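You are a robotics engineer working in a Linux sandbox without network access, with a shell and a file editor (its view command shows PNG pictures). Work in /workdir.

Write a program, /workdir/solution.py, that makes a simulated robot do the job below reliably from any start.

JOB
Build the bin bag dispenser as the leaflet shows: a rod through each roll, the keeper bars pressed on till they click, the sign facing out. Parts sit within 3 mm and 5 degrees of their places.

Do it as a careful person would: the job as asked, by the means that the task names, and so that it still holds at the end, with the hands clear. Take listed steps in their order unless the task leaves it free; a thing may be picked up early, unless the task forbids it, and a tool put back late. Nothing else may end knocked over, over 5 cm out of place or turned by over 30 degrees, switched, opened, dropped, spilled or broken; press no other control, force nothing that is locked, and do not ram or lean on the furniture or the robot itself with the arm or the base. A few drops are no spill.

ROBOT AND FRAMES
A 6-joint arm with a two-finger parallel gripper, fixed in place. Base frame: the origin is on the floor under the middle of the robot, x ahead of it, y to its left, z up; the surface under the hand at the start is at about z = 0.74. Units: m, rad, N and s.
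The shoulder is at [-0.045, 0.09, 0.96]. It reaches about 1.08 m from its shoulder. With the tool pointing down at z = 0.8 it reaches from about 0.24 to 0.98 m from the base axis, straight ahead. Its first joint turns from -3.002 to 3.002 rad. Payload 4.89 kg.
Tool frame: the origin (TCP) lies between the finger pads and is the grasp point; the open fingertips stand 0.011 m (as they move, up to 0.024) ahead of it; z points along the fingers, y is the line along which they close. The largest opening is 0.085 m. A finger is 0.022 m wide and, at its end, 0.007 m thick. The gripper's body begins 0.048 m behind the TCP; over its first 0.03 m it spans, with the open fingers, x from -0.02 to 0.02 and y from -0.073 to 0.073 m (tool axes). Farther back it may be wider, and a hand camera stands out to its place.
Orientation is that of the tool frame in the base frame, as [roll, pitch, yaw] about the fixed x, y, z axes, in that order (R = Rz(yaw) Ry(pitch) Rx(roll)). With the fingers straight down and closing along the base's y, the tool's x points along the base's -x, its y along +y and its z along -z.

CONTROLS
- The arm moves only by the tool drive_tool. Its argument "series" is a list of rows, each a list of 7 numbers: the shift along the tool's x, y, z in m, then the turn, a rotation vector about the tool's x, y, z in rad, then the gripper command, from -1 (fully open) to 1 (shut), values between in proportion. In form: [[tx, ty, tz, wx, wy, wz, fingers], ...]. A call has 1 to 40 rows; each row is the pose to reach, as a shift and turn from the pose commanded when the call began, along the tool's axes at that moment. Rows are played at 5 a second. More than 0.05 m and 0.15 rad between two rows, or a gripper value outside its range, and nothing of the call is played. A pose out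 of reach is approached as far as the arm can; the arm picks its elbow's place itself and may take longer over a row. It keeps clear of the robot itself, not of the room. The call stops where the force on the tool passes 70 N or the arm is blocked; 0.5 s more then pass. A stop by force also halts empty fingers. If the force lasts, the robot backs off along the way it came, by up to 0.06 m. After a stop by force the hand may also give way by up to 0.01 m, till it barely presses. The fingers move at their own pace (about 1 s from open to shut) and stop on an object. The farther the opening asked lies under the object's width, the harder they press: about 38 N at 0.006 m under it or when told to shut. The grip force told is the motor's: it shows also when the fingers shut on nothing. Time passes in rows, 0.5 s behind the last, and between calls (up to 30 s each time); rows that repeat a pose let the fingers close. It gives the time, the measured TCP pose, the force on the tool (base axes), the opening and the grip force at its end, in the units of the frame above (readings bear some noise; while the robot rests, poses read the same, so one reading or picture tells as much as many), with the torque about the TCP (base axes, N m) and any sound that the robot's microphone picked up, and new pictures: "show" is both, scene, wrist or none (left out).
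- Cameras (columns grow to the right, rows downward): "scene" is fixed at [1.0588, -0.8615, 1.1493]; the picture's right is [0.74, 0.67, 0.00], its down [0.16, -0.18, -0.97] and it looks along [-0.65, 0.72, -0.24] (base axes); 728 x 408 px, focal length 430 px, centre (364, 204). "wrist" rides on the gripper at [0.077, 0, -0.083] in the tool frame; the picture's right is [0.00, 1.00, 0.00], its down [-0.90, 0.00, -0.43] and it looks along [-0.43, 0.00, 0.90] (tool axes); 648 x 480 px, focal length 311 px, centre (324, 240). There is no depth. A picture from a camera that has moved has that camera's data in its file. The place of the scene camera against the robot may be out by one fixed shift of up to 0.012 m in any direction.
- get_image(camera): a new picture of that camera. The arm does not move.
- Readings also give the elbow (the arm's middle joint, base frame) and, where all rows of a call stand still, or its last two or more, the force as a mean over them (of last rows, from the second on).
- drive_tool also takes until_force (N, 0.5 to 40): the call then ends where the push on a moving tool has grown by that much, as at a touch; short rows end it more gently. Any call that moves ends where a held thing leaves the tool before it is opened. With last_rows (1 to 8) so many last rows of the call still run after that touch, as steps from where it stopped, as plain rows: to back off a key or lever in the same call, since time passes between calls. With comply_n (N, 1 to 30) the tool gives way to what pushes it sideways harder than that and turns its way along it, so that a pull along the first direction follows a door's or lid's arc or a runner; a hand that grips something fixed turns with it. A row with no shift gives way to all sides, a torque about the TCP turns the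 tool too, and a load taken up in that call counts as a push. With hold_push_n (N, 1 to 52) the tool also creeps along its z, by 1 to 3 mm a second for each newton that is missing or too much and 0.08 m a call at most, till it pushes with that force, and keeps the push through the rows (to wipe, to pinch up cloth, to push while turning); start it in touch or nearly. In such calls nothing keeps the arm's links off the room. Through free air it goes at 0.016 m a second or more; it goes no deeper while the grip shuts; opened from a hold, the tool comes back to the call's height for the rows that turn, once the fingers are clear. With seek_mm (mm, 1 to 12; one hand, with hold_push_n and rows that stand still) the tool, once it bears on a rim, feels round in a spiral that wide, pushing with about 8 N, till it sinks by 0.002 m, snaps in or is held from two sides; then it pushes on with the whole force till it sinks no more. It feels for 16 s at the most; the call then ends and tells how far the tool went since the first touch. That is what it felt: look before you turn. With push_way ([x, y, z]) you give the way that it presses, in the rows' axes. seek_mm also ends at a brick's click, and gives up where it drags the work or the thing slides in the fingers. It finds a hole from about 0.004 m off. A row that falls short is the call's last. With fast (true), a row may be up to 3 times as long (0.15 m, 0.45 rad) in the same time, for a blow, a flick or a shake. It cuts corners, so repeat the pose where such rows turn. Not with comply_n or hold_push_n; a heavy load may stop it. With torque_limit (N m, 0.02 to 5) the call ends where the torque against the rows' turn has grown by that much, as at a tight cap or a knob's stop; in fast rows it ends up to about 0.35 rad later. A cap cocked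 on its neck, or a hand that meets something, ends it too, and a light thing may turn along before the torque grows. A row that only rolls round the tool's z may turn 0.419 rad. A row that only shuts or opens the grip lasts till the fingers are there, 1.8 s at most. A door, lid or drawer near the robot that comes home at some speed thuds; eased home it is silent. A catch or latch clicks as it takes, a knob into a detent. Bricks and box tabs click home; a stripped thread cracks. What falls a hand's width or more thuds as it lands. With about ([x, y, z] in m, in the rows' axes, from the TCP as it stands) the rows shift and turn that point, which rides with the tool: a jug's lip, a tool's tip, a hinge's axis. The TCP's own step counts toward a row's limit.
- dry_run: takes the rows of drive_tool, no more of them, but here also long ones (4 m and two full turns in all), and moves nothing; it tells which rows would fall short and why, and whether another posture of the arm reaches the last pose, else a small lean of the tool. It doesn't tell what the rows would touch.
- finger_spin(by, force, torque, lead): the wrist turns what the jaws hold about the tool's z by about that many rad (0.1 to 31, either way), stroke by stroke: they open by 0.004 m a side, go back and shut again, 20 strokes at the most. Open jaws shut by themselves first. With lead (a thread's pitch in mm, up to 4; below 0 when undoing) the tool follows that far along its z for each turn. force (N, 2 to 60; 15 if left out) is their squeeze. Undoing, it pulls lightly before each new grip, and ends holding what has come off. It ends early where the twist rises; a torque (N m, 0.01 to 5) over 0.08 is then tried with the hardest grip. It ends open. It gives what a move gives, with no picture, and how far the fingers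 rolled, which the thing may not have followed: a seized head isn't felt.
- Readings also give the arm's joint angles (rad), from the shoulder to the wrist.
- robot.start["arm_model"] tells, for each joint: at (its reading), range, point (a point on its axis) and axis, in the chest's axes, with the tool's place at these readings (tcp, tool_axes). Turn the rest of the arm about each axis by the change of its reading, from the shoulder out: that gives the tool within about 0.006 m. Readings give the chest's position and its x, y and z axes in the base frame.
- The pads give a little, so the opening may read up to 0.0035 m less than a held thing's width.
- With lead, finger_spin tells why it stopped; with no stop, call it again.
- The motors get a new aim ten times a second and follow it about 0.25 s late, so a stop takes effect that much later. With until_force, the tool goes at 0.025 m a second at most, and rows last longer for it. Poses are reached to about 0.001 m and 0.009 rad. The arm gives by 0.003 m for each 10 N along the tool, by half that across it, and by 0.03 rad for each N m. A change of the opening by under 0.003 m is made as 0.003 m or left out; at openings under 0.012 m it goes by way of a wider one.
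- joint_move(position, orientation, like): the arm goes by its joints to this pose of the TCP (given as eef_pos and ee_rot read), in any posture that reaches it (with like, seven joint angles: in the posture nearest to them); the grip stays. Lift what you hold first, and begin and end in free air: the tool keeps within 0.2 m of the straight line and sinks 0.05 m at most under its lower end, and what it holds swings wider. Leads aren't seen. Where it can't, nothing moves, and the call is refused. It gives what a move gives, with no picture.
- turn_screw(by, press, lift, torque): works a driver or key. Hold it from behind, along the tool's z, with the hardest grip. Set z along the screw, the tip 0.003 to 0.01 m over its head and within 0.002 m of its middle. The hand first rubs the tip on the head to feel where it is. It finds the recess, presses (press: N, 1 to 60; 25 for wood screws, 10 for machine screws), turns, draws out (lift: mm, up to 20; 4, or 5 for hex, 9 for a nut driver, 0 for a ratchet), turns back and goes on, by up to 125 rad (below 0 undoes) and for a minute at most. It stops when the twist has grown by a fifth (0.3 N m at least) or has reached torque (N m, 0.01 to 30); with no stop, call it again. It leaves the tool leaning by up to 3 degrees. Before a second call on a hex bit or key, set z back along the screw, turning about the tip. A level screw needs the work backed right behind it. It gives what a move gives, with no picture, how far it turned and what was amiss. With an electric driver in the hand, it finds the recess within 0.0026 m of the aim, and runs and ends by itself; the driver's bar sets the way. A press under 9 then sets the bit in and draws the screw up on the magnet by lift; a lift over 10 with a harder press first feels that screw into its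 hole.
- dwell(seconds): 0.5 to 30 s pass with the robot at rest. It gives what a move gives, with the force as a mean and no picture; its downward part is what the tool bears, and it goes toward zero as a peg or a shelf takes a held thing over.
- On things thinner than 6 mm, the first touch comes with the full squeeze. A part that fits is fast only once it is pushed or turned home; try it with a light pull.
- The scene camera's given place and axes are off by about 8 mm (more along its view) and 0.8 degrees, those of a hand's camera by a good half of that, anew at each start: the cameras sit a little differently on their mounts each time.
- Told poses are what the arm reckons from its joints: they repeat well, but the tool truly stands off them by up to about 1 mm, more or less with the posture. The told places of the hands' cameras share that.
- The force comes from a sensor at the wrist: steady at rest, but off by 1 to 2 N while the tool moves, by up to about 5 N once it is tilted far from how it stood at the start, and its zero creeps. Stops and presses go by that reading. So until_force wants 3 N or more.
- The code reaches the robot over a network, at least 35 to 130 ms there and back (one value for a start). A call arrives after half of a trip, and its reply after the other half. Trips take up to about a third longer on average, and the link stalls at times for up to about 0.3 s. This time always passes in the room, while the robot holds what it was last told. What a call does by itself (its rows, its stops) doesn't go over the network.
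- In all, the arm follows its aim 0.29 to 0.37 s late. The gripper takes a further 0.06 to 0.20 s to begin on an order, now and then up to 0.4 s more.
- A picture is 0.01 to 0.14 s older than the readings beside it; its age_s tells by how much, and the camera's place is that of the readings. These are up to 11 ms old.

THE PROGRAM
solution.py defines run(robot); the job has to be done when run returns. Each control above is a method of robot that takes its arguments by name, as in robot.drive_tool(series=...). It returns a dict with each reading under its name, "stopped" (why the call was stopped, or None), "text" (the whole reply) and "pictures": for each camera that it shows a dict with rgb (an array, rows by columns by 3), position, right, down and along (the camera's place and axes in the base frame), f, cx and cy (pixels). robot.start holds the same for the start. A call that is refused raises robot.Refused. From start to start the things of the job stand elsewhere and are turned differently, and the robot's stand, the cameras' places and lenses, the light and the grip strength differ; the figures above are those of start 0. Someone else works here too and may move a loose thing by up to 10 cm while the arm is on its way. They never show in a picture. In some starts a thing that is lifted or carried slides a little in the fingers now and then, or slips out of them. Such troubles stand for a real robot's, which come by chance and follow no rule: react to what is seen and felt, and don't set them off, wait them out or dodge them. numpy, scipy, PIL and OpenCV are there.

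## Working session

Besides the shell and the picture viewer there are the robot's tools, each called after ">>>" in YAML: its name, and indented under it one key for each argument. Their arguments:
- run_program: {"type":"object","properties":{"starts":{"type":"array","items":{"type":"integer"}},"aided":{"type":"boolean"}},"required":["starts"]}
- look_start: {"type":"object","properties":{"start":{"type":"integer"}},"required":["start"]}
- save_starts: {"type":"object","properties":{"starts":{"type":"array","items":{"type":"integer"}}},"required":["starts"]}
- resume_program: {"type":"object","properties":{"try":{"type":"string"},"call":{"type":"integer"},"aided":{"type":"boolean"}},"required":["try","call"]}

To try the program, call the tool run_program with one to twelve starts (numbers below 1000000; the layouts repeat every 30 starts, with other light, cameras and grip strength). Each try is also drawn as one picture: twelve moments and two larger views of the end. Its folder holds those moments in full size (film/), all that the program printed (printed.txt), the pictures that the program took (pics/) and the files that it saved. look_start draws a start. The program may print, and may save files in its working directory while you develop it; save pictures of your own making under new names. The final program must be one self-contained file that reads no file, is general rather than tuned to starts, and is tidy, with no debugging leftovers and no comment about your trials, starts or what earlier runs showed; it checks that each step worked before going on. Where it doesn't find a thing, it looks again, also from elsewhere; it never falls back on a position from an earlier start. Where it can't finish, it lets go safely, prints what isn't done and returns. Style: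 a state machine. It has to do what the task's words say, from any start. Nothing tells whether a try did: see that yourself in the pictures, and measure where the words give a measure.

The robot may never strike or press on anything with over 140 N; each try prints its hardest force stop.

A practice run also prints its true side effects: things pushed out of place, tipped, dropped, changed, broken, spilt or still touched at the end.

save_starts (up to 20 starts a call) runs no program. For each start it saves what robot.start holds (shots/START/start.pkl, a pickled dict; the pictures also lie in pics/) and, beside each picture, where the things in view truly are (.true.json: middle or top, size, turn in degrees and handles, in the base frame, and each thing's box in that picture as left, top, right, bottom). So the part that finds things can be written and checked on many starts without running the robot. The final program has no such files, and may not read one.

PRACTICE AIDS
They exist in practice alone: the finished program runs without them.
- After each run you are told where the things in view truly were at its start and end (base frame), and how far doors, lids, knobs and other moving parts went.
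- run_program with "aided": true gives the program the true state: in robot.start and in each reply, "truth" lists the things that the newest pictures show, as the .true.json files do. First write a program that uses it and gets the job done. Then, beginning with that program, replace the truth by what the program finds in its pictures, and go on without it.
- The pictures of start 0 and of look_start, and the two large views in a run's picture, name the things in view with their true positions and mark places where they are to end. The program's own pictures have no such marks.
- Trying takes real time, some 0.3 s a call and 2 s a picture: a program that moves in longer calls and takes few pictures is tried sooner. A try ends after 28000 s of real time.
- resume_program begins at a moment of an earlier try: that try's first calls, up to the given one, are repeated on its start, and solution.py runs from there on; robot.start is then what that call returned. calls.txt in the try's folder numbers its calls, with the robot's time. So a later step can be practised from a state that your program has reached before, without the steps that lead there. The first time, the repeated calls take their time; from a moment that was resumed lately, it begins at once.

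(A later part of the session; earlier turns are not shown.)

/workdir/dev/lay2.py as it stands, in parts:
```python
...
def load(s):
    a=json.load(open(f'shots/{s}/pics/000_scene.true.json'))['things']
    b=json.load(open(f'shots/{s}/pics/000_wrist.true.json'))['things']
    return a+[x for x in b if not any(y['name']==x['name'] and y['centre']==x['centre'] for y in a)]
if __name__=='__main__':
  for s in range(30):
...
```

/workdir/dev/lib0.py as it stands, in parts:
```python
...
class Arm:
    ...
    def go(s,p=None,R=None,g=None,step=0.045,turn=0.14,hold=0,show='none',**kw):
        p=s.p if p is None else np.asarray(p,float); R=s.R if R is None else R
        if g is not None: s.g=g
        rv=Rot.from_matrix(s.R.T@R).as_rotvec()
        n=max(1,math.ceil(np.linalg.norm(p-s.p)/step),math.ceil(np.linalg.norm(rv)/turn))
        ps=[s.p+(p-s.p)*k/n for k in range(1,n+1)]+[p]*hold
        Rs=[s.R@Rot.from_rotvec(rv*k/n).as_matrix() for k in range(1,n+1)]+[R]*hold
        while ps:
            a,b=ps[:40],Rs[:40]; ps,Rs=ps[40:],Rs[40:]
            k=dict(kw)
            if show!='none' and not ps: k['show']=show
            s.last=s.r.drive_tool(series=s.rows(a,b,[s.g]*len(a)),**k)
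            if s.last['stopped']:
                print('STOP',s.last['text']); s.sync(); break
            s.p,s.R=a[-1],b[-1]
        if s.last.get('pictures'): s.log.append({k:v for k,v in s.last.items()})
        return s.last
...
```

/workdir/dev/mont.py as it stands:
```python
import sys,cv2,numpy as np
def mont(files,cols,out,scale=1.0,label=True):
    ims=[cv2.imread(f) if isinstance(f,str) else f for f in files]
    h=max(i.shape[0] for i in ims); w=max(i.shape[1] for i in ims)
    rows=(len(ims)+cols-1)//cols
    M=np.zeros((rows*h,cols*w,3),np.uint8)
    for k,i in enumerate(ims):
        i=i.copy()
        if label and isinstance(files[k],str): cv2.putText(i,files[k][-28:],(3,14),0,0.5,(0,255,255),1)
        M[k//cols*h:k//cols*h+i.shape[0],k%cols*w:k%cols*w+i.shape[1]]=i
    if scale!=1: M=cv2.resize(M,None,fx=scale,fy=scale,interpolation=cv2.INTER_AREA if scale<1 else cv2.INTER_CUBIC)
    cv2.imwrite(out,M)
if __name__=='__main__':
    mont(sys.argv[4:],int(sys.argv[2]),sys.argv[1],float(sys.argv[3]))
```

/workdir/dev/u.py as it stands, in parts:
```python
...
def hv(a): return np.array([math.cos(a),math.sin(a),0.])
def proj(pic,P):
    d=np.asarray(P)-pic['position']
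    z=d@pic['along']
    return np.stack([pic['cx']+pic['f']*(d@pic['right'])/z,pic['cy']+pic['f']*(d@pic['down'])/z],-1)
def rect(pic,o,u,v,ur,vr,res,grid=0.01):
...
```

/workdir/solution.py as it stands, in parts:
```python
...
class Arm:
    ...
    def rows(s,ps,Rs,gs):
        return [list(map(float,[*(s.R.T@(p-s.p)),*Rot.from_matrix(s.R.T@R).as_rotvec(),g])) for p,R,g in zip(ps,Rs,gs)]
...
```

View /workdir/v/a.png

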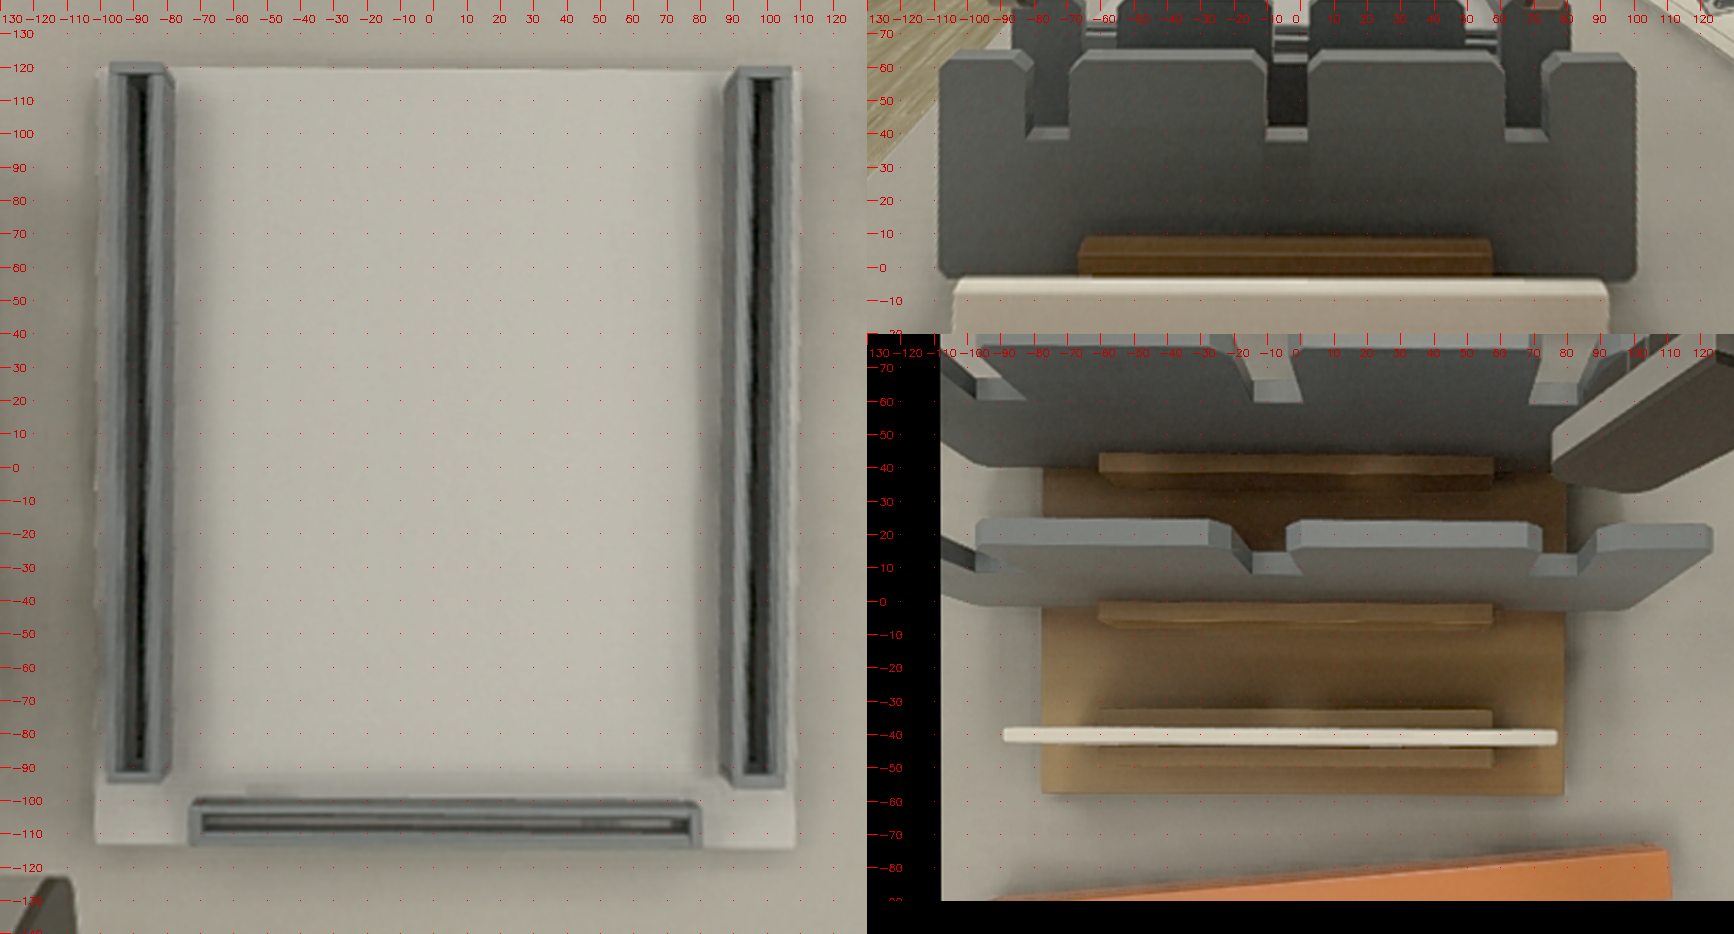

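View /workdir/runs/004_start0/film.png

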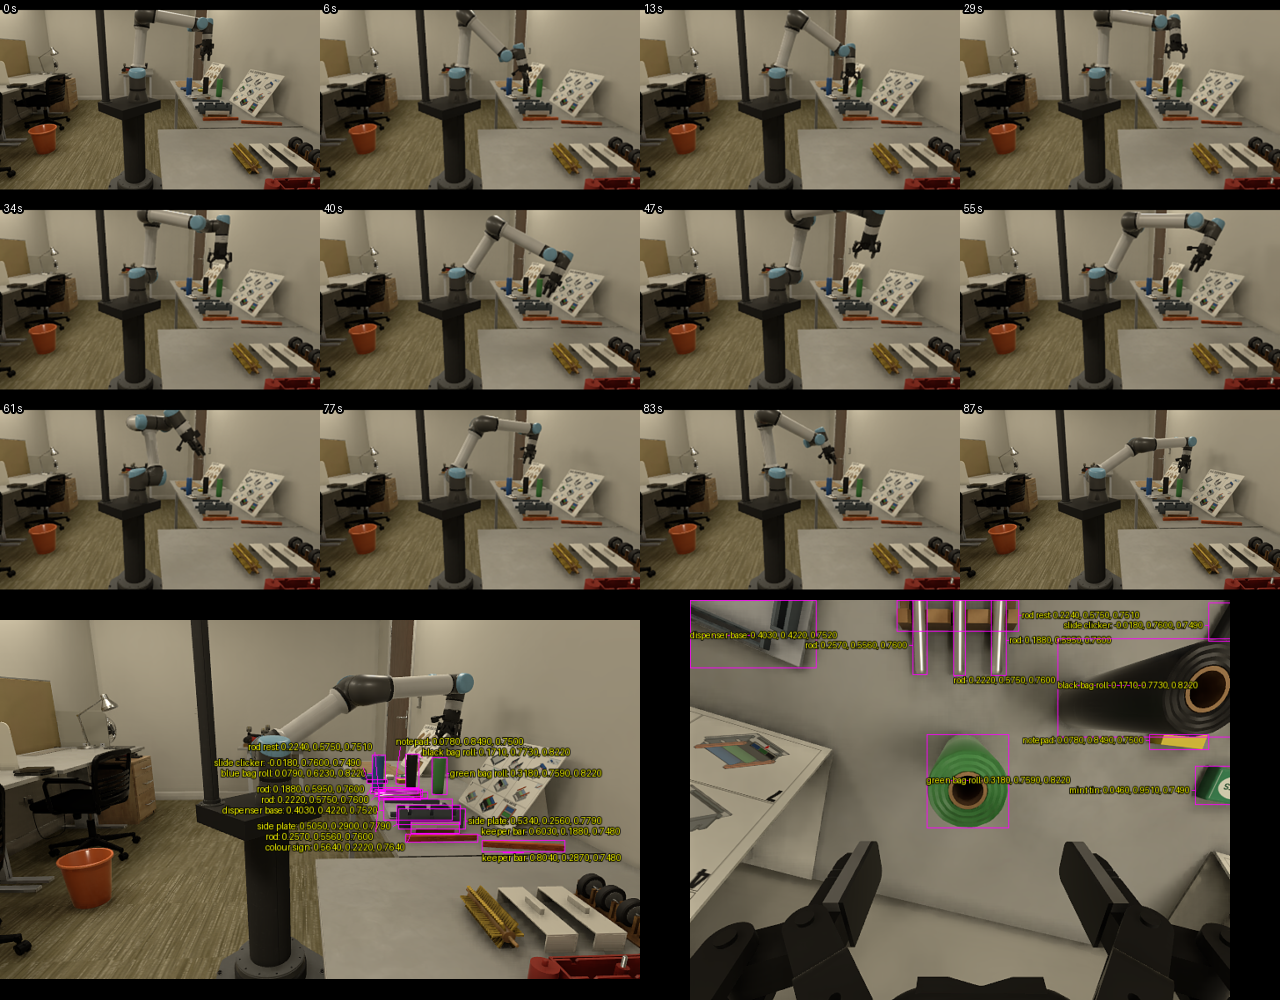

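```bash
cd /workdir; cat > dev/meas.py <<'E'
import sys; sys.path.insert(0,'dev')
from u import *
from scipy.optimize import least_squares
from scipy.ndimage import map_coordinates
def prism(poly,axis,lo,hi,step=0.004,ref=None):
    """edges of a polygon (ccw in the two other axes, cyclic order) extruded along axis"""
    a,b=(axis+1)%3,(axis+2)%3
    def P(q,w):
        p=np.zeros(3);p[a],p[b],p[axis]=q[0],q[1],w;return p
    E=[];n=len(poly);ax=np.eye(3)[axis]
    N=[]
    for i in range(n):
        d=np.subtract(poly[(i+1)%n],poly[i]);d=d/np.linalg.norm(d);N.append(P((d[1],-d[0]),0))
    for i in range(n):
        j=(i+1)%n
        E.append((P(poly[i],lo),P(poly[j],lo),N[i],-ax));E.append((P(poly[i],hi),P(poly[j],hi),N[i],ax))
        if np.cross(N[i-1],N[i])@ax>0: E.append((P(poly[i],lo),P(poly[i],hi),N[i-1],N[i]))
    return E
def box(lo,hi): return prism([(lo[0],lo[1]),(hi[0],lo[1]),(hi[0],hi[1]),(lo[0],hi[1])],2,lo[2],hi[2])
def sample(E,cnt=None,step=0.004):
    if cnt is None: cnt=[int((np.linalg.norm(e[1]-e[0])-0.004)/step+1) if np.linalg.norm(e[1]-e[0])>0.0055 else 0 for e in E]
    P,T,A,B=[],[],[],[]
    for e,c in zip(E,cnt):
        if not c: continue
        L=np.linalg.norm(e[1]-e[0]);t=(e[1]-e[0])/L
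        s=0.002+(L-0.004)*(np.arange(c)+.5)/c
        P.append(e[0]+s[:,None]*t);T+=[t]*c;A+=[e[2]]*c;B+=[e[3]]*c
    return np.vstack(P),np.array(T),np.array(A),np.array(B),cnt
def Rz(a): return Rot.from_euler('z',a).as_matrix()
def cam(pic,c):
    R=np.column_stack([pic['right'],pic['down'],pic['along']]);R=Rot.from_matrix(R).as_matrix()
    return pic['position']+R@c[:3],R@Rot.from_rotvec(c[3:6]).as_matrix()
def pr(pic,c,P):
    o,R=cam(pic,c);d=(P-o)@R;f=pic['f']*(1+c[6]);x=d[:,:2]/d[:,2:]
    return x*(1+c[7]*(x**2).sum(1,keepdims=True))*f+[pic['cx']-.5,pic['cy']-.5],d[:,2]
FM=np.zeros((480,648),np.uint8)
cv2.fillPoly(FM,[np.array([(0,365),(80,375),(125,355),(195,282),(232,282),(232,345),(195,440),(260,445),(390,445),(455,440),(436,345),(436,282),(478,282),(545,355),(648,365),(648,480),(0,480)])],1)
def hidden(o,P,boxes):
    h=np.zeros(len(P),bool);d=o-P;d/=np.linalg.norm(d,axis=1,keepdims=True);d[np.abs(d)<1e-9]=1e-9
    for lo,hi in boxes:
        t0=(np.array(lo)+2e-4-P)/d;t1=(np.array(hi)-2e-4-P)/d
        a=np.minimum(t0,t1).max(1);b=np.maximum(t0,t1).min(1);h|=(b>np.maximum(a,0))
    return h
def models(p):
    M={}
    bx=[((s*p['cx']-p['cw'],p['cy']-p['cl'],p['fz']),(s*p['cx']+p['cw'],p['cy']+p['cl'],p['cz'])) for s in(-1,1)]+[((-p['sl'],p['sy']-p['sw'],p['fz']),(p['sl'],p['sy']+p['sw'],p['sz']))]
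    M['base']=(sum((box(*b) for b in bx),[]),bx,(p['bX'],p['bY'],p['tz'],p['ba']),1)
    L,H,w,d,c=p['pl'],p['ph'],p['nw'],p['nd'],.003
    poly=[(-L,.002),(-L+.002,0),(L-.002,0),(L,.002),(L,H-c),(L-c,H)]
    for y in(p['ns'],0,-p['ns']): poly+=[(y+w+c,H),(y+w,H-c),(y+w,d),(y-w,d),(y-w,H-c),(y-w-c,H)]
    poly+=[(-L+c,H),(-L,H-c)]
    E=prism(poly,0,-p['pt'],p['pt'])
    pb=lambda x:[((x-.003,-L,0),(x+.003,L,d))]+[((x-.003,a,0),(x+.003,b,H)) for a,b in((-L,-p['ns']-w),(-p['ns']+w,-w),(w,p['ns']-w),(p['ns']+w,L))]
    M['p1']=(E,pb(0)+pb(.045)+[((-.009,-.06,-.001),(.009,.06,.014))],(p['1X'],p['1Y'],p['tz']+p['rz'],p['1a']),0)
    M['p2']=(E,pb(0)+pb(-.045)+[((-.009,-.06,-.001),(.009,.06,.014)),((.043,-.075,0),(.047,.075,.036))],(p['2X'],p['2Y'],p['tz']+p['rz'],p['2a']),0)
    k=((-p['kw'],-p['kl'],0),(p['kw'],p['kl'],p['kh']))
    M['k']=(box(*k),[k],(p['kX'],p['kY'],p['tz'],p['ka']),2)
    return M
D=math.radians
P0=dict(cx=.094,cw=.008,cy=.011,cl=.109,fz=.006,cz=.024,sl=.078,sy=-.111,sw=.006,sz=.018,bX=.403,bY=.422,ba=D(129),tz=.74,
 pl=.105,ph=.066,nw=.0065,nd=.042,ns=.072,pt=.003,rz=.006,kw=.008,kl=.1095,kh=.017,kX=.603,kY=.188,ka=D(-44),bias=0)
P0.update({'1X':.505,'1Y':.29,'1a':D(-49),'2X':.534,'2Y':.256,'2a':D(-49)})
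def world(m,cnt=None):
    P,T,A,B,cnt=sample(m[0],cnt);R=Rz(m[2][3]);o=np.array(m[2][:3])
    return P@R.T+o,T@R.T,A@R.T,B@R.T,cnt,P,R,o
if __name__=='__main__':
  L=pickle.load(open('runs/004_start0/log.pkl','rb'))
  pics=[l['pictures']['wrist'] for l in L]
  use={'base':[0,1,2,3,4,5,6,7,8,13,14],'p1':[0,1,2,3,5,6,7,8,10],'p2':[0,6,7,9,10,11,12],'k':[7,8,9,10,11,12]}
  p=dict(P0);c=np.zeros(8);cnts={k:world(m)[4] for k,m in models(p).items()}
  for it,(rad,free) in enumerate([(10,0),(6,0),(4,0),(3,1),(2.5,1),(2,1),(2,2)]):
    obs=[];M=models(p)
    for k,m in M.items():
        P,T,A,B,_,Pl,R,o=world(m,cnts[k])
        for i in use[k]:
            pic=pics[i];co,_=cam(pic,c);v=co-P;v/=np.linalg.norm(v,axis=1,keepdims=True)
            fa,fb=(A*v).sum(1)>0,(B*v).sum(1)>0
            q,z=pr(pic,c,P);q2,_=pr(pic,c,P+T*.001);q3,_=pr(pic,c,P+(A+B)*.001)
            t=q2-q;tl=np.linalg.norm(t,axis=1);t/=tl[:,None];n=np.stack([t[:,1],-t[:,0]],1);n*=np.sign(((q3-q)*n).sum(1))[:,None]
            ok=(fa^fb)&(z>.03)&(q>8).all(1)&(q<[640,472]).all(1)&~hidden((co-o)@R,Pl,m[1])&(tl>.4)
            ok[ok]&=FM[q[ok,1].astype(int),q[ok,0].astype(int)]==0
            idx=np.where(ok)[0]
            if not len(idx): continue
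            s=np.arange(-rad-1,rad+1.01,.25)
            X=q[idx,None,None]+s[None,:,None,None]*n[idx,None,None]+np.array([-1.5,0,1.5])[None,None,:,None]*t[idx,None,None]
            im=cv2.GaussianBlur(pic['rgb'].astype(np.float32),(0,0),.6)
            pf=np.stack([map_coordinates(im[...,ch],[X[...,1],X[...,0]],order=3,prefilter=True).mean(2) for ch in range(3)],-1)
            g=pf[:,4:]-pf[:,:-4];s=s[2:-2]
            G=g.mean(2) if m[3]==1 else (g[...,2]-g[...,0] if m[3]==2 else np.linalg.norm(g,axis=2))
            j=G[:,1:-1].argmax(1)+1;r=np.arange(len(j));a,b,d=G[r,j-1],G[r,j],G[r,j+1]
            good=(b>5)&(b>=a)&(b>=d);off=s[j]+.25*.5*(a-d)/(a-2*b+d-1e-9)
            obs.append((k,i,idx[good],n[idx][good],(q[idx]+off[:,None]*n[idx])[good]))
    keys=['bX','bY','ba','1X','1Y','1a','2X','2Y','2a','kX','kY','ka']
    if free: keys+=['cx','cw','cy','cl','fz','sl','sy','sw','sz','nw','nd','ns','bias','tz','kw','kh','pt']; keys.remove('cy')
    if free==2: keys+=['cz','ph','pl','kl']
    nc=8 if free==2 else 6
    def res(x):
        pp=dict(p);pp.update(zip(keys,x[nc:]));cc=c.copy();cc[:nc]=x[:nc];M=models(pp);Wd={k:world(m,cnts[k])[0] for k,m in M.items()}
        return np.concatenate([((pr(pics[i],cc,Wd[k][idx])[0]-q)*n).sum(1)+pp['bias']*100 for k,i,idx,n,q in obs])
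    sol=least_squares(res,np.r_[c[:nc],[p[k] for k in keys]],loss='cauchy',f_scale=rad/5,x_scale=1e-3,max_nfev=15,diff_step=None)
    c[:nc]=sol.x[:nc];p.update(zip(keys,sol.x[nc:]));r=res(sol.x)
    print(it,len(r),np.median(np.abs(r)).round(3),(c*1000).round(2))
    if it>=5: print({k:round(float(math.degrees(p[k]) if k[-1]=='a' else p[k]*1000),2) for k in keys})
    if it==5: pickle.dump((c,p),open('v/cal0.pkl','wb'))
  k0=0
  for k,i,idx,n,q in obs: print(k,i,len(idx),np.median(np.abs(r[k0:k0+len(idx)])).round(2),end='; ');k0+=len(idx)
E
time python3 dev/meas.py
```

```text
0 4574 1.438 [-4.93  2.18 -3.29 -2.51 -0.14 -2.26  0.    0.  ]
1 4731 0.834 [-5.33  1.91 -3.23 -3.54  0.69 -2.11  0.    0.  ]
2 4475 0.533 [-5.51  1.77 -3.15 -4.63  1.72 -2.2   0.    0.  ]
3 4538 0.19 [-5.5   1.58 -3.37 -6.76  1.53 -1.97  0.    0.  ]
4 4490 0.17 [-5.57  1.48 -3.32 -7.16  1.78 -1.9   0.    0.  ]
5 4454 0.162 [-5.59  1.49 -3.31 -7.12  1.87 -1.85  0.    0.  ]
{'bX': 405.92, 'bY': 423.52, 'ba': 128.79, '1X': 506.01, '1Y': 289.86, '1a': -49.14, '2X': 535.41, '2Y': 255.75, '2a': -49.19, 'kX': 603.72, 'kY': 187.45, 'ka': -44.09, 'cx': 95.03, 'cw': 8.37, 'cl': 107.83, 'fz': 8.24, 'sl': 79.55, 'sy': -111.51, 'sw': 6.35, 'sz': 18.02, 'nw': 6.49, 'nd': 42.07, 'ns': 72.11, 'bias': -2.06, 'tz': 740.58, 'kw': 7.91, 'kh': 16.39, 'pt': 3.03}
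6 4453 0.157 [-5.57  1.44 -3.01 -7.19  1.73 -1.95 -0.58 -0.72]
{'bX': 405.92, 'bY': 423.47, 'ba': 128.8, '1X': 506.01, '1Y': 289.85, '1a': -49.13, '2X': 535.42, '2Y': 255.75, '2a': -49.19, 'kX': 603.63, 'kY': 187.38, 'ka': -44.08, 'cx': 95.03, 'cw': 8.35, 'cl': 107.83, 'fz': 8.32, 'sl': 79.45, 'sy': -111.48, 'sw': 6.28, 'sz': 17.78, 'nw': 6.58, 'nd': 41.81, 'ns': 72.09, 'bias': -0.43, 'tz': 740.69, 'kw': 7.82, 'kh': 16.27, 'pt': 2.96, 'cz': 23.54, 'ph': 65.77, 'pl': 104.83, 'kl': 109.07}
base 0 282 0.13; base 1 222 0.28; base 2 285 0.13; base 3 279 0.12; base 4 231 0.1; base 5 109 0.14; base 6 85 0.16; base 7 152 0.16; base 8 240 0.14; base 13 157 0.19; base 14 169 0.31; p1 0 125 0.13; p1 1 76 0.22; p1 2 92 0.23; p1 3 108 0.1; p1 5 121 0.13; p1 6 102 0.13; p1 7 90 0.23; p1 8 98 0.18; p1 10 69 0.19; p2 0 114 0.19; p2 6 116 0.11; p2 7 93 0.2; p2 9 104 0.11; p2 10 92 0.14; p2 11 73 0.33; p2 12 88 0.17; k 7 114 0.2; k 8 115 0.12; k 9 124 0.14; k 10 124 0.14; k 11 80 0.1; k 12 124 0.23; 
real	0m19.769s
user	0m25.510s
sys	0m0.172s
```

```bash
cd /workdir; mkdir -p src; cat > src/a_geom.py <<'E'
import math

import cv2
import numpy as np
from scipy.optimize import least_squares
from scipy.spatial.transform import Rotation

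UP = np.array([0.0, 0.0, 1.0])
EYE = np.eye(3)
rad = math.radians


# ---------------------------------------------------------------- geometry

def vec(*values):
    return np.array(values, float)


def unit(v):
    return np.asarray(v, float) / np.linalg.norm(v)


def level(heading):
    return vec(math.cos(heading), math.sin(heading), 0.0)


def heading_of(v):
    return math.atan2(v[1], v[0])


def wrap(angle):
    return (angle + math.pi) % (2 * math.pi) - math.pi


def turn(rotvec):
    return cv2.Rodrigues(np.asarray(rotvec, float))[0]


def rotvec_of(R):
    return Rotation.from_matrix(R).as_rotvec()


class Pose:
    """A rigid transform; `a @ b` chains two of them or maps points."""

    def __init__(self, p=(0, 0, 0), R=EYE):
        self.p, self.R = np.array(p, float), np.array(R, float)

    def __matmul__(self, other):
        if isinstance(other, Pose):
            return Pose(self.p + self.R @ other.p, self.R @ other.R)
        return np.asarray(other, float) @ self.R.T + self.p

    def inv(self):
        return Pose(-self.R.T @ self.p, self.R.T)

    def moved(self, shift):
        return Pose(self.p + shift, self.R)

    def at_height(self, z):
        return Pose((self.p[0], self.p[1], z), self.R)

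    @property
    def yaw(self):
        return heading_of(self.R[:, 0])


def flat(x, y, z, yaw=0.0):
    return Pose((x, y, z), turn(UP * yaw))


def hand_axes(heading, lean=0.0):
    """Tool axes with the fingers down, leaning towards `heading`, the camera behind them."""
    ahead = level(heading)
    z = ahead * math.sin(lean) - UP * math.cos(lean)
    x = -ahead * math.cos(lean) - UP * math.sin(lean)
    return np.column_stack([x, np.cross(z, x), z])


def tips_ahead(opening):
    """How far the fingertips stand ahead of the TCP at this opening."""
    return math.sqrt(0.0575 ** 2 - (opening / 2 - 0.0057) ** 2) - 0.033

E
cat > dev/ex3.py <<'E'
import pickle
class Arm:
    def __init__(s,robot):
        s.r=robot; s.last=robot.start; s.g=-1.; s.log=[]
    @property
    def pose(s): return Pose(s.last['eef_pos'],Rotation.from_euler('xyz',s.last['ee_rot']).as_matrix())
    def say(s,tag):
        l=s.last; print(tag,l['t'],l['eef_pos'],l['ee_rot'],'F',l.get('mean force',l['ft_force']),'T',l['wrist_torque'],'o',l['opening'],l['gripper_force'],{k:v for k,v in l.items() if k not in('text','t','eef_pos','ee_rot','ft_force','mean force','wrist_torque','opening','gripper_force','joint angles','elbow','chest position','chest axes','pictures','truth') and v is not None and 'joints allow' not in k})
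    def path(s,poses,hold=2,step=0.045,tag='',**kw):
        a=s.pose; inv=a.inv(); rows=[]
        for b in poses:
            rv=rotvec_of(a.R.T@b.R); n=max(1,math.ceil(np.linalg.norm(b.p-a.p)/step),math.ceil(np.linalg.norm(rv)/0.14))
            for k in range(1,n+1):
                q=inv@Pose(a.p+(b.p-a.p)*k/n,a.R@turn(rv*k/n)); rows.append([*map(float,q.p),*map(float,rotvec_of(q.R)),s.g])
            a=b
        rows+=[rows[-1]]*hold
        s.last=s.r.drive_tool(series=rows,**kw)
        if s.last.get('pictures'): s.log.append(dict(s.last,tag=tag))
        print('err',((s.pose.p-a.p)*1000).round(1),np.degrees(rotvec_of(s.pose.R@a.R.T)).round(2),end=' ');s.say(tag)
    def go(s,b,**kw): s.path([b],**kw)
    def up(s,d,**kw): s.go(s.pose.moved(UP*d),**kw)
    def grip(s,w,tag='grip',**kw):
        s.g=float(1-2*w/0.085); s.last=s.r.drive_tool(series=[[0,0,0,0,0,0,s.g]],**kw); s.say(tag)
        if s.last.get('pictures'): s.log.append(dict(s.last,tag=tag))
def run(robot):
    a=Arm(robot); D=rad
    B=flat(0.40592,0.42352,0.7405,D(128.79))@Pose((0,0.011,0))
    plates=[flat(.50601,.28986,.7465,D(-49.14)),flat(.53541,.25575,.7465,D(-49.19))]
    def tcp(tip,R,w): return Pose(tip-R[:,2]*tips_ahead(w),R)
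    for P,sx in zip(plates,(1,-1)):
        R=hand_axes(P.yaw+math.pi/2); g=tcp(P@(0,-0.036,0.066-0.022),R,0.006)
        a.g=1-2*0.028/0.085
        a.path([a.pose.at_height(0.95),g.at_height(0.95),g.moved(UP*0.04)]); a.go(g); a.grip(0,show='wrist',tag='plate gripped'); rel=a.pose.inv()@P
        a.up(0.1,show='wrist',tag='plate lifted')
        goal=B@flat(sx*0.095,0,0.008,math.pi)@rel.inv()
        a.path([goal.moved(UP*0.1),goal.moved(UP*0.022)]); a.go(goal.moved(UP*0.022),show='wrist',tag='over slot')
        a.go(goal.moved(-UP*0.006),until_force=12,hold=0,step=0.004,tag='insert'); print(a.last['text'])
        a.grip(0.022); a.up(0.1,show='wrist',tag='after')
        print([t for t in a.last['truth'] if t['name'] in('side plate','dispenser base')])
    # the blue roll
    rack=plates[1]; cradle=rack@Pose((-0.0225,0,0.0365))
    c=vec(0.0795,0.623,0.9045-0.032); al=D(50)
    h=D(55); R=hand_axes(h+math.pi,-al); g=tcp(c+R[:,2]*0.014,R,0.052)
    a.g=1-2*0.075/0.085
    a.path([a.pose.at_height(1.05),Pose((0.3,0.5,1.05),hand_axes(D(-50)))])
    a.path([Pose(g.at_height(1.05).p,hand_axes(h+math.pi)),g.at_height(1.05),g.moved(UP*0.07)],show='both',tag='pre roll'); a.go(g); a.grip(0,show='wrist',tag='roll gripped')
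    a.up(0.2,show='wrist',tag='roll lifted')
    hr=rack.yaw+math.pi/2
    a.path([Pose((0.3,0.45,1.05),hand_axes(h+math.pi,D(90)-al))],show='both',tag='roll level')
    R2=hand_axes(hr,D(90)-al); g2=tcp(cradle@(0,-0.05,0)+R2[:,2]*0.014,R2,0.052)
    a.path([Pose((0.4,0.35,1.05),hand_axes(D(-45),D(90)-al)),g2.at_height(1.0),g2.moved(UP*0.012)],show='both',tag='roll over cradle')
    a.go(g2.moved(-UP*0.008),until_force=4,hold=0,step=0.002,tag='lay')
    a.grip(0.066); a.up(0.12,show='wrist',tag='laid'); print(a.last['truth'])
    pickle.dump(a.log,open('log.pkl','wb'))
E
cat src/a_geom.py dev/ex3.py > solution.py
```

```text
(no output)
```

>>> run_program:
  starts: [0]
  aided: true

```text
start 0: the program ran to its end; ended at 61 s after 28 calls; force stops 0; side effects: none; picture: runs/005_start0/film.png
truly, at the start (base frame, m): dispenser base middle [0.403, 0.422, 0.752], turned 129.0 degrees; side plate middle [0.505, 0.29, 0.779], turned -49.0 degrees; side plate middle [0.534, 0.256, 0.779], turned -49.0 degrees; rod middle [0.188, 0.595, 0.76], turned -29.0 degrees; black bag roll middle [0.171, 0.773, 0.822], turned -11.0 degrees; rod middle [0.222, 0.575, 0.76], turned -29.0 degrees; green bag roll middle [0.318, 0.759, 0.822], turned 0.0 degrees; rod middle [0.257, 0.556, 0.76], turned -29.0 degrees; blue bag roll middle [0.079, 0.623, 0.822], turned 114.0 degrees; colour sign middle [0.564, 0.222, 0.764], turned -139.0 degrees; keeper bar middle [0.603, 0.188, 0.748], turned -44.0 degrees; keeper bar middle [0.804, 0.287, 0.748], turned -56.0 degrees; rod rest middle [0.224, 0.575, 0.751], turned 61.0 degrees; dispenser leaflet middle [0.668, 0.59, 0.873], turned -46.0 degrees
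truly, at the end (base frame, m): dispenser base middle [0.403, 0.422, 0.752], turned 129.0 degrees; side plate middle [0.335, 0.49, 0.781], turned -51.0 degrees; side plate middle [0.454, 0.341, 0.781], turned -51.0 degrees; rod middle [0.188, 0.595, 0.76], turned -29.0 degrees; black bag roll middle [0.171, 0.773, 0.822], turned -11.0 degrees; rod middle [0.222, 0.575, 0.76], turned -29.0 degrees; green bag roll middle [0.318, 0.759, 0.822], turned 0.0 degrees; rod middle [0.257, 0.556, 0.76], turned -29.0 degrees; blue bag roll middle [0.079, 0.623, 0.822], turned 114.0 degrees; colour sign middle [0.561, 0.219, 0.764], turned -138.0 degrees; keeper bar middle [0.603, 0.188, 0.748], turned -44.0 degrees; keeper bar middle [0.804, 0.287, 0.748], turned -56.0 degrees; plate rack middle [0.53, 0.252, 0.75], turned -48.0 degrees; dispenser leaflet middle [0.668, 0.59, 0.873], turned -46.0 degrees
.958] F [0.03, 1.3, -0.71] T [-0.19, -0.11, 0.23] o 0.0 30.9 {}
err [1.3 0.5 0.6] [-0.13  0.05  0.25] roll over cradle 54.0 [0.4809, 0.2377, 0.8008] [-3.14, 0.696, -2.424] F [-0.14, 0.27, 1.17] T [-0.19, 0.13, -0.08] o 0.0 30.3 {}
err [0.7 0.2 0.3] [-0.13  0.05  0.25] lay 56.9 [0.4803, 0.2374, 0.7805] [-3.14, 0.696, -2.424] F [0.2, 0.3, 0.5] T [-0.1, 0.12, -0.04] o 0.0 30.9 {}
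grip 58.8 [0.4798, 0.2372, 0.7802] [-3.14, 0.702, -2.429] F [-0.16, -0.01, 0.58] T [-0.08, 0.11, -0.06] o 0.0669 0.0 {}
err [-0.5  0.4  0.3] [0. 0. 0.] laid 60.5 [0.4793, 0.2376, 0.9005] [-3.14, 0.702, -2.429] F [-0.2, 0.13, -0.45] T [-0.01, 0.04, -0.05] o 0.0669 0.0 {}
[{'name': 'dispenser base', 'centre': [0.403, 0.422, 0.752], 'size': [0.224, 0.248, 0.024], 'yaw': 129.0, 'tilt': 0, 'foot_top_z': [0.74, 0.764]}, {'name': 'side plate', 'centre': [0.335, 0.49, 0.781], 'size': [0.006, 0.21, 0.066], 'yaw': -51.0, 'tilt': 0, 'foot_top_z': [0.748, 0.814]}, {'name': 'side plate', 'centre': [0.454, 0.341, 0.781], 'size': [0.006, 0.21, 0.066], 'yaw': -51.0, 'tilt': 0, 'foot_top_z': [0.748, 0.814]}, {'name': 'rod', 'centre': [0.188, 0.595, 0.76], 'size': [0.012, 0.012, 0.236], 'yaw': -29.0, 'tilt': 90, 'foot_top_z': [0.753, 0.767]}, {'name': 'black bag roll', 'centre': [0.171, 0.773, 0.822], 'size': [0.052, 0.052, 0.164], 'yaw': -11.0, 'tilt': 0, 'foot_top_z': [0.74, 0.904]}, {'name': 'rod', 'centre': [0.222, 0.575, 0.76], 'size': [0.012, 0.012, 0.236], 'yaw': -29.0, 'tilt': 90, 'foot_top_z': [0.753, 0.767]}, {'name': 'green bag roll', 'centre': [0.318, 0.759, 0.822], 'size': [0.052, 0.052, 0.164], 'yaw': 0.0, 'tilt': 0, 'foot_top_z': [0.74, 0.904]}, {'name': 'blue bag roll', 'centre': [0.079, 0.623, 0.822], 'size': [0.052, 0.052, 0.164], 'yaw': 114.0, 'tilt': 0, 'foot_top_z': [0.74, 0.904]}, {'name': 'colour sign', 'centre': [0.561, 0.219, 0.764], 'size': [0.15, 0.004, 0.036], 'yaw': -138.0, 'tilt': 0, 'foot_top_z': [0.746, 0.782]}, {'name': 'keeper bar', 'centre': [0.603, 0.188, 0.748], 'size': [0.016, 0.219, 0.017], 'yaw': -44.0, 'tilt': 0, 'foot_top_z': [0.74, 0.757]}, {'name': 'keeper bar', 'centre': [0.804, 0.287, 0.748], 'size': [0.016, 0.219, 0.017], 'yaw': -56.0, 'tilt':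 0, 'foot_top_z': [0.74, 0.757]}, {'name': 'plate rack', 'centre': [0.53, 0.252, 0.75], 'size': [0.126, 0.17, 0.02], 'yaw': -48.0, 'tilt': 0, 'foot_top_z': [0.74, 0.76]}, {'name': 'dispenser leaflet', 'centre': [0.668, 0.59, 0.873], 'size': [0.42, 0.193, 0.265], 'yaw': -46.0, 'tilt': 0, 'foot_top_z': [0.74, 1.005]}]
```

```bash
cd /workdir; cut -c1-330 runs/005_start0/printed.txt | grep -v "^\[{" | grep -v -E "^(chest|elbow|joint|eef|ee_|wrist_|gripper_|opening|ft_)"; python3 - <<'E'
import sys; sys.path.insert(0,'dev')
from u import *
L=pickle.load(open('runs/005_start0/log.pkl','rb'))
ims=[]
for l in L:
    for c,p in l['pictures'].items():
        im=np.ascontiguousarray((255*(p['rgb'][...,::-1]/255.)**0.7).astype(np.uint8))
        if c=='wrist': im=cv2.rotate(im,cv2.ROTATE_180)
        else: im=cv2.resize(im[40:280,340:664],None,fx=2,fy=2,interpolation=cv2.INTER_CUBIC)
        cv2.putText(im,l['tag'],(3,470),0,0.8,(0,255,255),2); ims.append(im)
mont([ims[i] for i in (0,2,3,6,8,9,10,11,14,15,16,17) if i<len(ims)],4,'v/a.png',0.75)
E
```

```text
err [ 0.   0.3 -0.3] [ 0.05 -0.11  0.03]  3.7 [0.4788, 0.2666, 0.8546] [-3.141, 0.002, -2.428] F [-0.51, 0.6, 0.54] T [-0.03, -0.17, 0.03] o 0.028 0.1 {}
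err [-0.2 -0.2  0.3] [-0.01  0.15  0.03]  5.0 [0.4786, 0.2661, 0.8152] [3.14, -0.002, -2.428] F [0.33, 0.52, 1.02] T [-0.04, 0.06, 0.03] o 0.028 0.0 {}
plate gripped 6.5 [0.4786, 0.2662, 0.8153] [-3.142, -0.002, -2.428] F [0.25, 0.34, 1.53] T [-0.05, 0.04, 0.03] o 0.0061 36.9 {}
err [-0.4 -0.4 -0.4] [ 0.05  0.04 -0.  ] plate lifted 8.2 [0.4782, 0.2658, 0.9149] [3.14, -0.002, -2.428] F [-0.89, 0.67, -0.17] T [-0.13, -0.01, 0.01] o 0.0061 37.0 {}
err [0.5 0.4 0.5] [-0.14  0.1   0.06]  10.8 [0.3101, 0.4684, 0.8398] [3.142, -0.005, -2.463] F [0.01, 0.94, -0.71] T [-0.08, -0.03, 0.02] o 0.0061 36.4 {}
err [ 0.  -0.1 -0.3] [ 0.14 -0.26  0.06] over slot 12.1 [0.3096, 0.4679, 0.839] [-3.141, 0.003, -2.463] F [-0.46, 0.86, 0.04] T [-0.14, -0.05, 0.01] o 0.0061 36.9 {}
err [-1.  -0.2 12.6] [ 0.14 -0.26  0.06] insert 14.0 [0.3086, 0.4678, 0.8239] [-3.141, 0.003, -2.463] F [-0.4, 0.7, -0.8] T [-0.11, -0.03, 0.01] o 0.0061 36.6 {'stopped': "stopped in row 6: the force on the tool changed by as much as was asked; the commanded pose now lies on the row's line, as far along as the tool got", 'stoppe
t: 14.0
stopped in row 6: the force on the tool changed by as much as was asked; the commanded pose now lies on the row's line, as far along as the tool got
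grip 15.3 [0.3095, 0.4684, 0.824] [-3.141, 0.003, -2.463] F [-0.59, 0.81, -0.2] T [-0.11, -0.08, 0.02] o 0.0221 0.0 {}
err [ 0.6 -0.5 -0.3] [-0.25  0.31  0.  ] after 17.0 [0.3101, 0.4679, 0.9237] [-3.141, -0.004, -2.463] F [-0.94, 0.83, 0.41] T [-0.24, -0.09, 0.01] o 0.0221 0.1 {}
err [-0.5 -0.2 -0.4] [ 0.23  0.05 -0.44]  20.3 [0.5077, 0.232, 0.8545] [3.138, 0.002, -2.437] F [-0.03, 0.96, 0.13] T [-0.16, -0.01, 0.02] o 0.028 0.1 {}
err [-0.1 -0.   0.3] [0.23 0.05 0.08]  21.6 [0.5081, 0.2322, 0.8152] [3.138, 0.002, -2.428] F [-0.03, 1.07, 0.39] T [-0.11, -0.09, 0.03] o 0.028 0.1 {}
plate gripped 23.1 [0.508, 0.2323, 0.8152] [-3.136, 0.002, -2.427] F [-0.35, 0.76, 0.96] T [-0.1, -0.04, 0.03] o 0.0061 36.5 {}
err [ 0.  -1.  -0.2] [-0.08  0.09  0.  ] plate lifted 24.8 [0.508, 0.2313, 0.915] [-3.136, 0.0, -2.427] F [-0.75, 0.49, -0.51] T [-0.09, 0.0, 0.01] o 0.0061 36.3 {}
err [0.2 0.6 0.5] [0.03 0.32 0.24]  26.9 [0.4288, 0.3207, 0.8397] [-3.14, -0.002, -2.458] F [0.07, 1.27, -0.74] T [-0.21, -0.02, 0.03] o 0.0061 36.2 {}
err [0.1 0.5 0.2] [ 0.29  0.01 -0.16] over slot 28.1 [0.4287, 0.3206, 0.8394] [-3.14, 0.005, -2.465] F [-0.32, 1.08, 0.44] T [-0.2, 0.03, 0.03] o 0.0061 36.4 {}
err [-2.2 -1.2 10.3] [ 0.23 -0.55 -0.22] insert 30.3 [0.4264, 0.3189, 0.8215] [-3.133, 0.012, -2.466] F [-4.2, -1.9, 2.9] T [-0.07, -0.14, -0.02] o 0.0061 35.9 {'stopped': "stopped in row 8: the force on the tool changed by as much as was asked; the commanded pose now lies on the row's line, as far along as the tool got", 'stopp
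t: 30.3
stopped in row 8: the force on the tool changed by as much as was asked; the commanded pose now lies on the row's line, as far along as the tool got
grip 32.0 [0.4263, 0.3188, 0.8215] [-3.133, 0.012, -2.466] F [-1.04, 0.53, 0.47] T [-0.11, -0.12, 0.03] o 0.0221 0.1 {}
err [3.1 1.5 0.2] [-0.32  0.4   0.  ] after 33.7 [0.4294, 0.3203, 0.9217] [-3.133, 0.003, -2.466] F [-1.42, 0.2, 1.07] T [-0.04, -0.2, 0.02] o 0.0221 0.1 {}
err [-0.6 -0.6 -0.5] [-0.    0.27  0.12]  37.8 [0.2994, 0.4994, 1.0495] [-3.138, -0.003, 2.271] F [-0.71, 0.3, 0.09] T [0.03, -0.1, 0.01] o 0.0755 0.0 {}
err [ 57.  -30.5 101.8] [-45.38  21.27  18.43] pre roll 40.1 [0.1335, 0.5882, 1.0487] [3.141, -0.002, 1.304] F [-0.3, 1.0, 0.1] T [-0.12, -0.04, 0.02] o 0.0755 0.1 {'out of reach, approached as far as the arm can': 'row 8 (row 8: joint 6 at its end (1 is at the shoulder); short by 0.014 m and 0.07 rad)'}
err [ 57.  -29.6 164.5] [-43.28  20.04  18.31]  41.0 [0.1335, 0.5891, 1.0414] [3.136, -0.044, 1.302] F [-0.3, 0.5, 0.8] T [-0.08, -0.04, 0.02] o 0.0755 0.0 {'out of reach, approached as far as the arm can': 'row 1 (row 1: joint 6 at its end (1 is at the shoulder); short by 0.018 m and 0.087 rad)'}
roll gripped 42.9 [0.1336, 0.5891, 1.0415] [3.136, -0.044, 1.302] F [-0.23, 0.53, 0.68] T [-0.11, -0.03, 0.02] o 0.0 31.1 {}
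err [ 0.2  0.  -0.5] [-0.05  0.25  0.01] roll lifted 45.0 [0.1338, 0.5891, 1.241] [3.14, -0.042, 1.302] F [-0.71, 0.04, 1.24] T [-0.1, -0.07, 0.01] o 0.0 30.4 {}
err [ 0.5 -0.8  0.5] [ 0.19  0.16 -0.32] roll level 47.5 [0.3005, 0.4492, 1.0505] [-3.136, 0.697, 0.958] F [0.03, 1.3, -0.71] T [-0.19, -0.11, 0.23] o 0.0 30.9 {}
err [1.3 0.5 0.6] [-0.13  0.05  0.25] roll over cradle 54.0 [0.4809, 0.2377, 0.8008] [-3.14, 0.696, -2.424] F [-0.14, 0.27, 1.17] T [-0.19, 0.13, -0.08] o 0.0 30.3 {}
err [0.7 0.2 0.3] [-0.13  0.05  0.25] lay 56.9 [0.4803, 0.2374, 0.7805] [-3.14, 0.696, -2.424] F [0.2, 0.3, 0.5] T [-0.1, 0.12, -0.04] o 0.0 30.9 {}
grip 58.8 [0.4798, 0.2372, 0.7802] [-3.14, 0.702, -2.429] F [-0.16, -0.01, 0.58] T [-0.08, 0.11, -0.06] o 0.0669 0.0 {}
err [-0.5  0.4  0.3] [0. 0. 0.] laid 60.5 [0.4793, 0.2376, 0.9005] [-3.14, 0.702, -2.429] F [-0.2, 0.13, -0.45] T [-0.01, 0.04, -0.05] o 0.0669 0.0 {}
```

View /workdir/v/a.png

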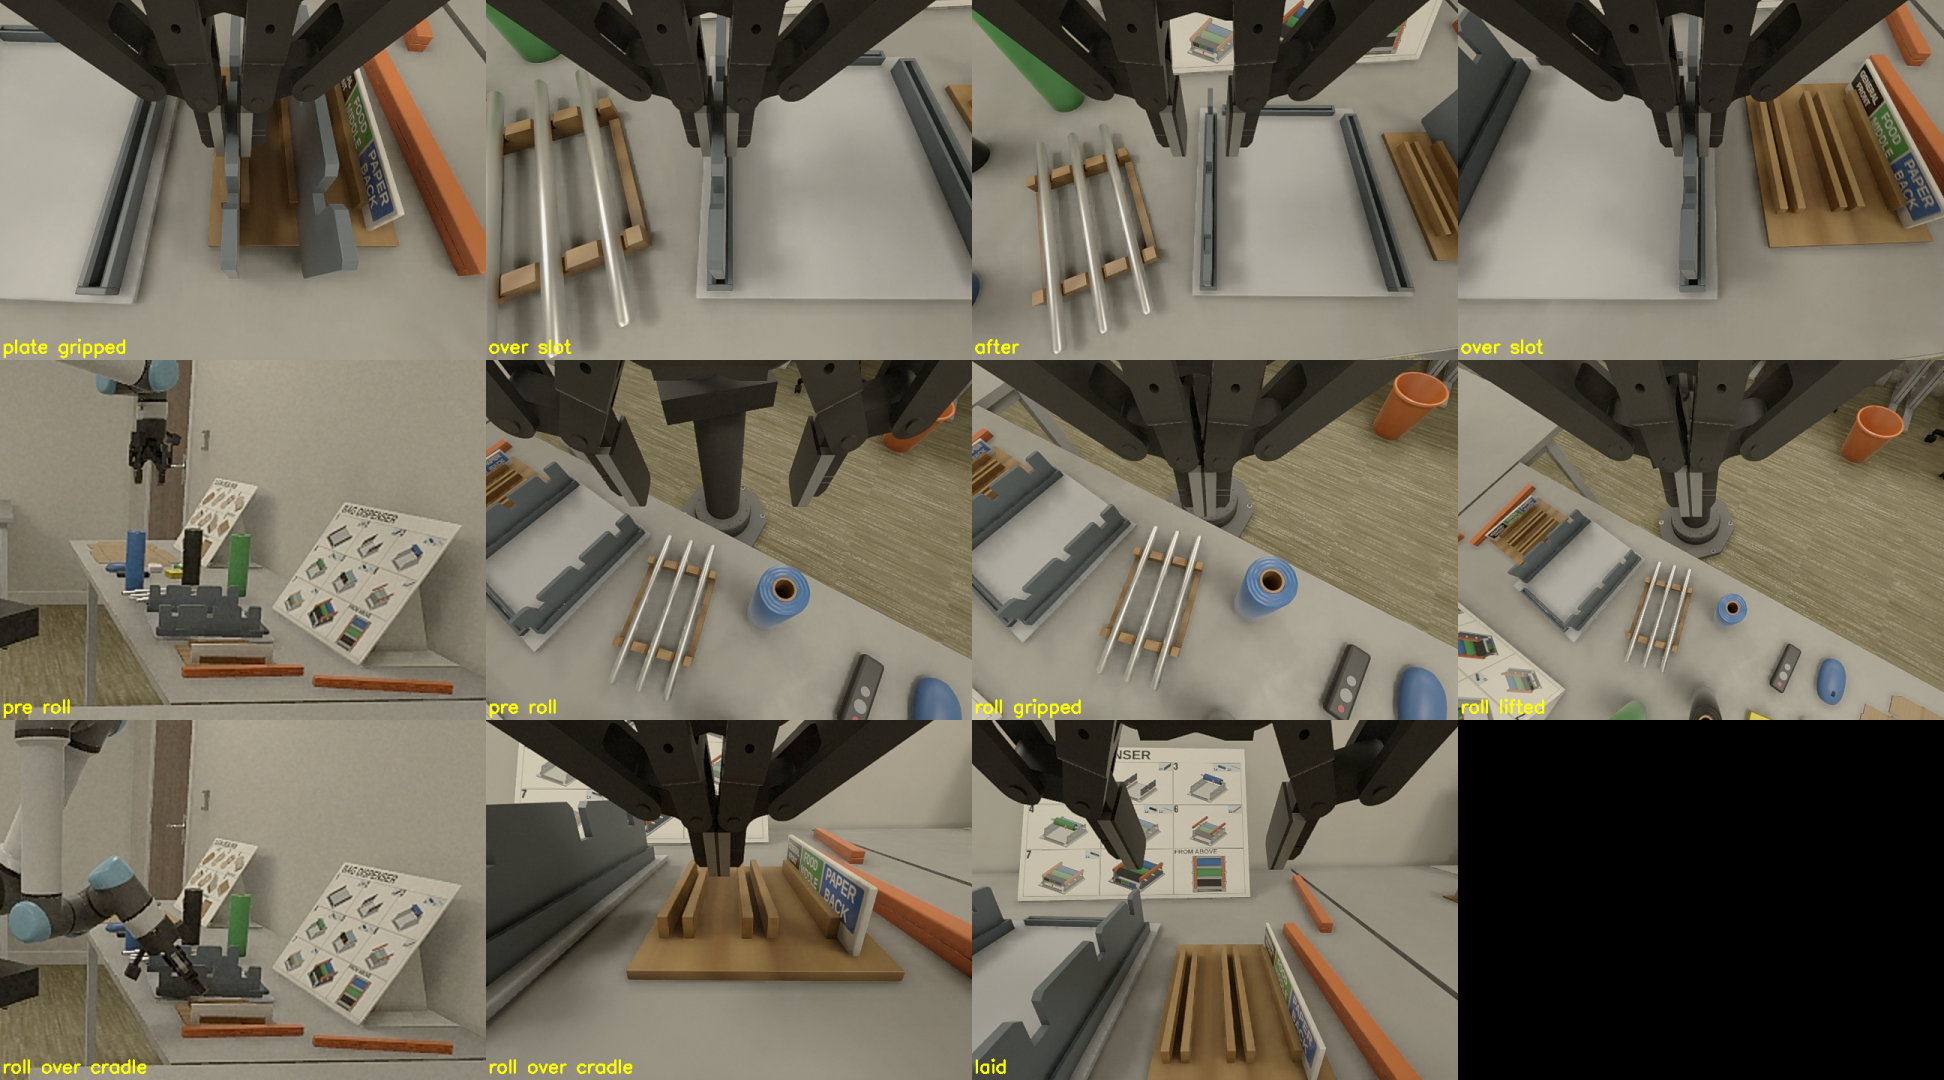

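```bash
cd /workdir; python3 - <<'E'
import sys; sys.path.insert(0,'dev')
from u import *
import meas
c,p=pickle.load(open('v/cal0.pkl','rb'))
L=pickle.load(open('runs/004_start0/log.pkl','rb'))
def W(i,L=L):
    pic=dict(L[i]['pictures']['wrist']);o,R=meas.cam(pic,c);pic.update(position=o,right=R[:,0],down=R[:,1],along=R[:,2]);return pic
a=math.radians(128.8)
o=np.array([0.4037,0.4217,0.7645])
ims=[rect(W(i),o,-hv(a+math.pi/2),hv(a),(-.135,.135),(y-.025,y+.025),0.00015,0.005) for i,y in((3,.095),(4,-.095),(5,-.095),(7,-.095))]
cv2.imwrite('v/a.png',np.vstack(ims))
E
```

```text
(no output)
```

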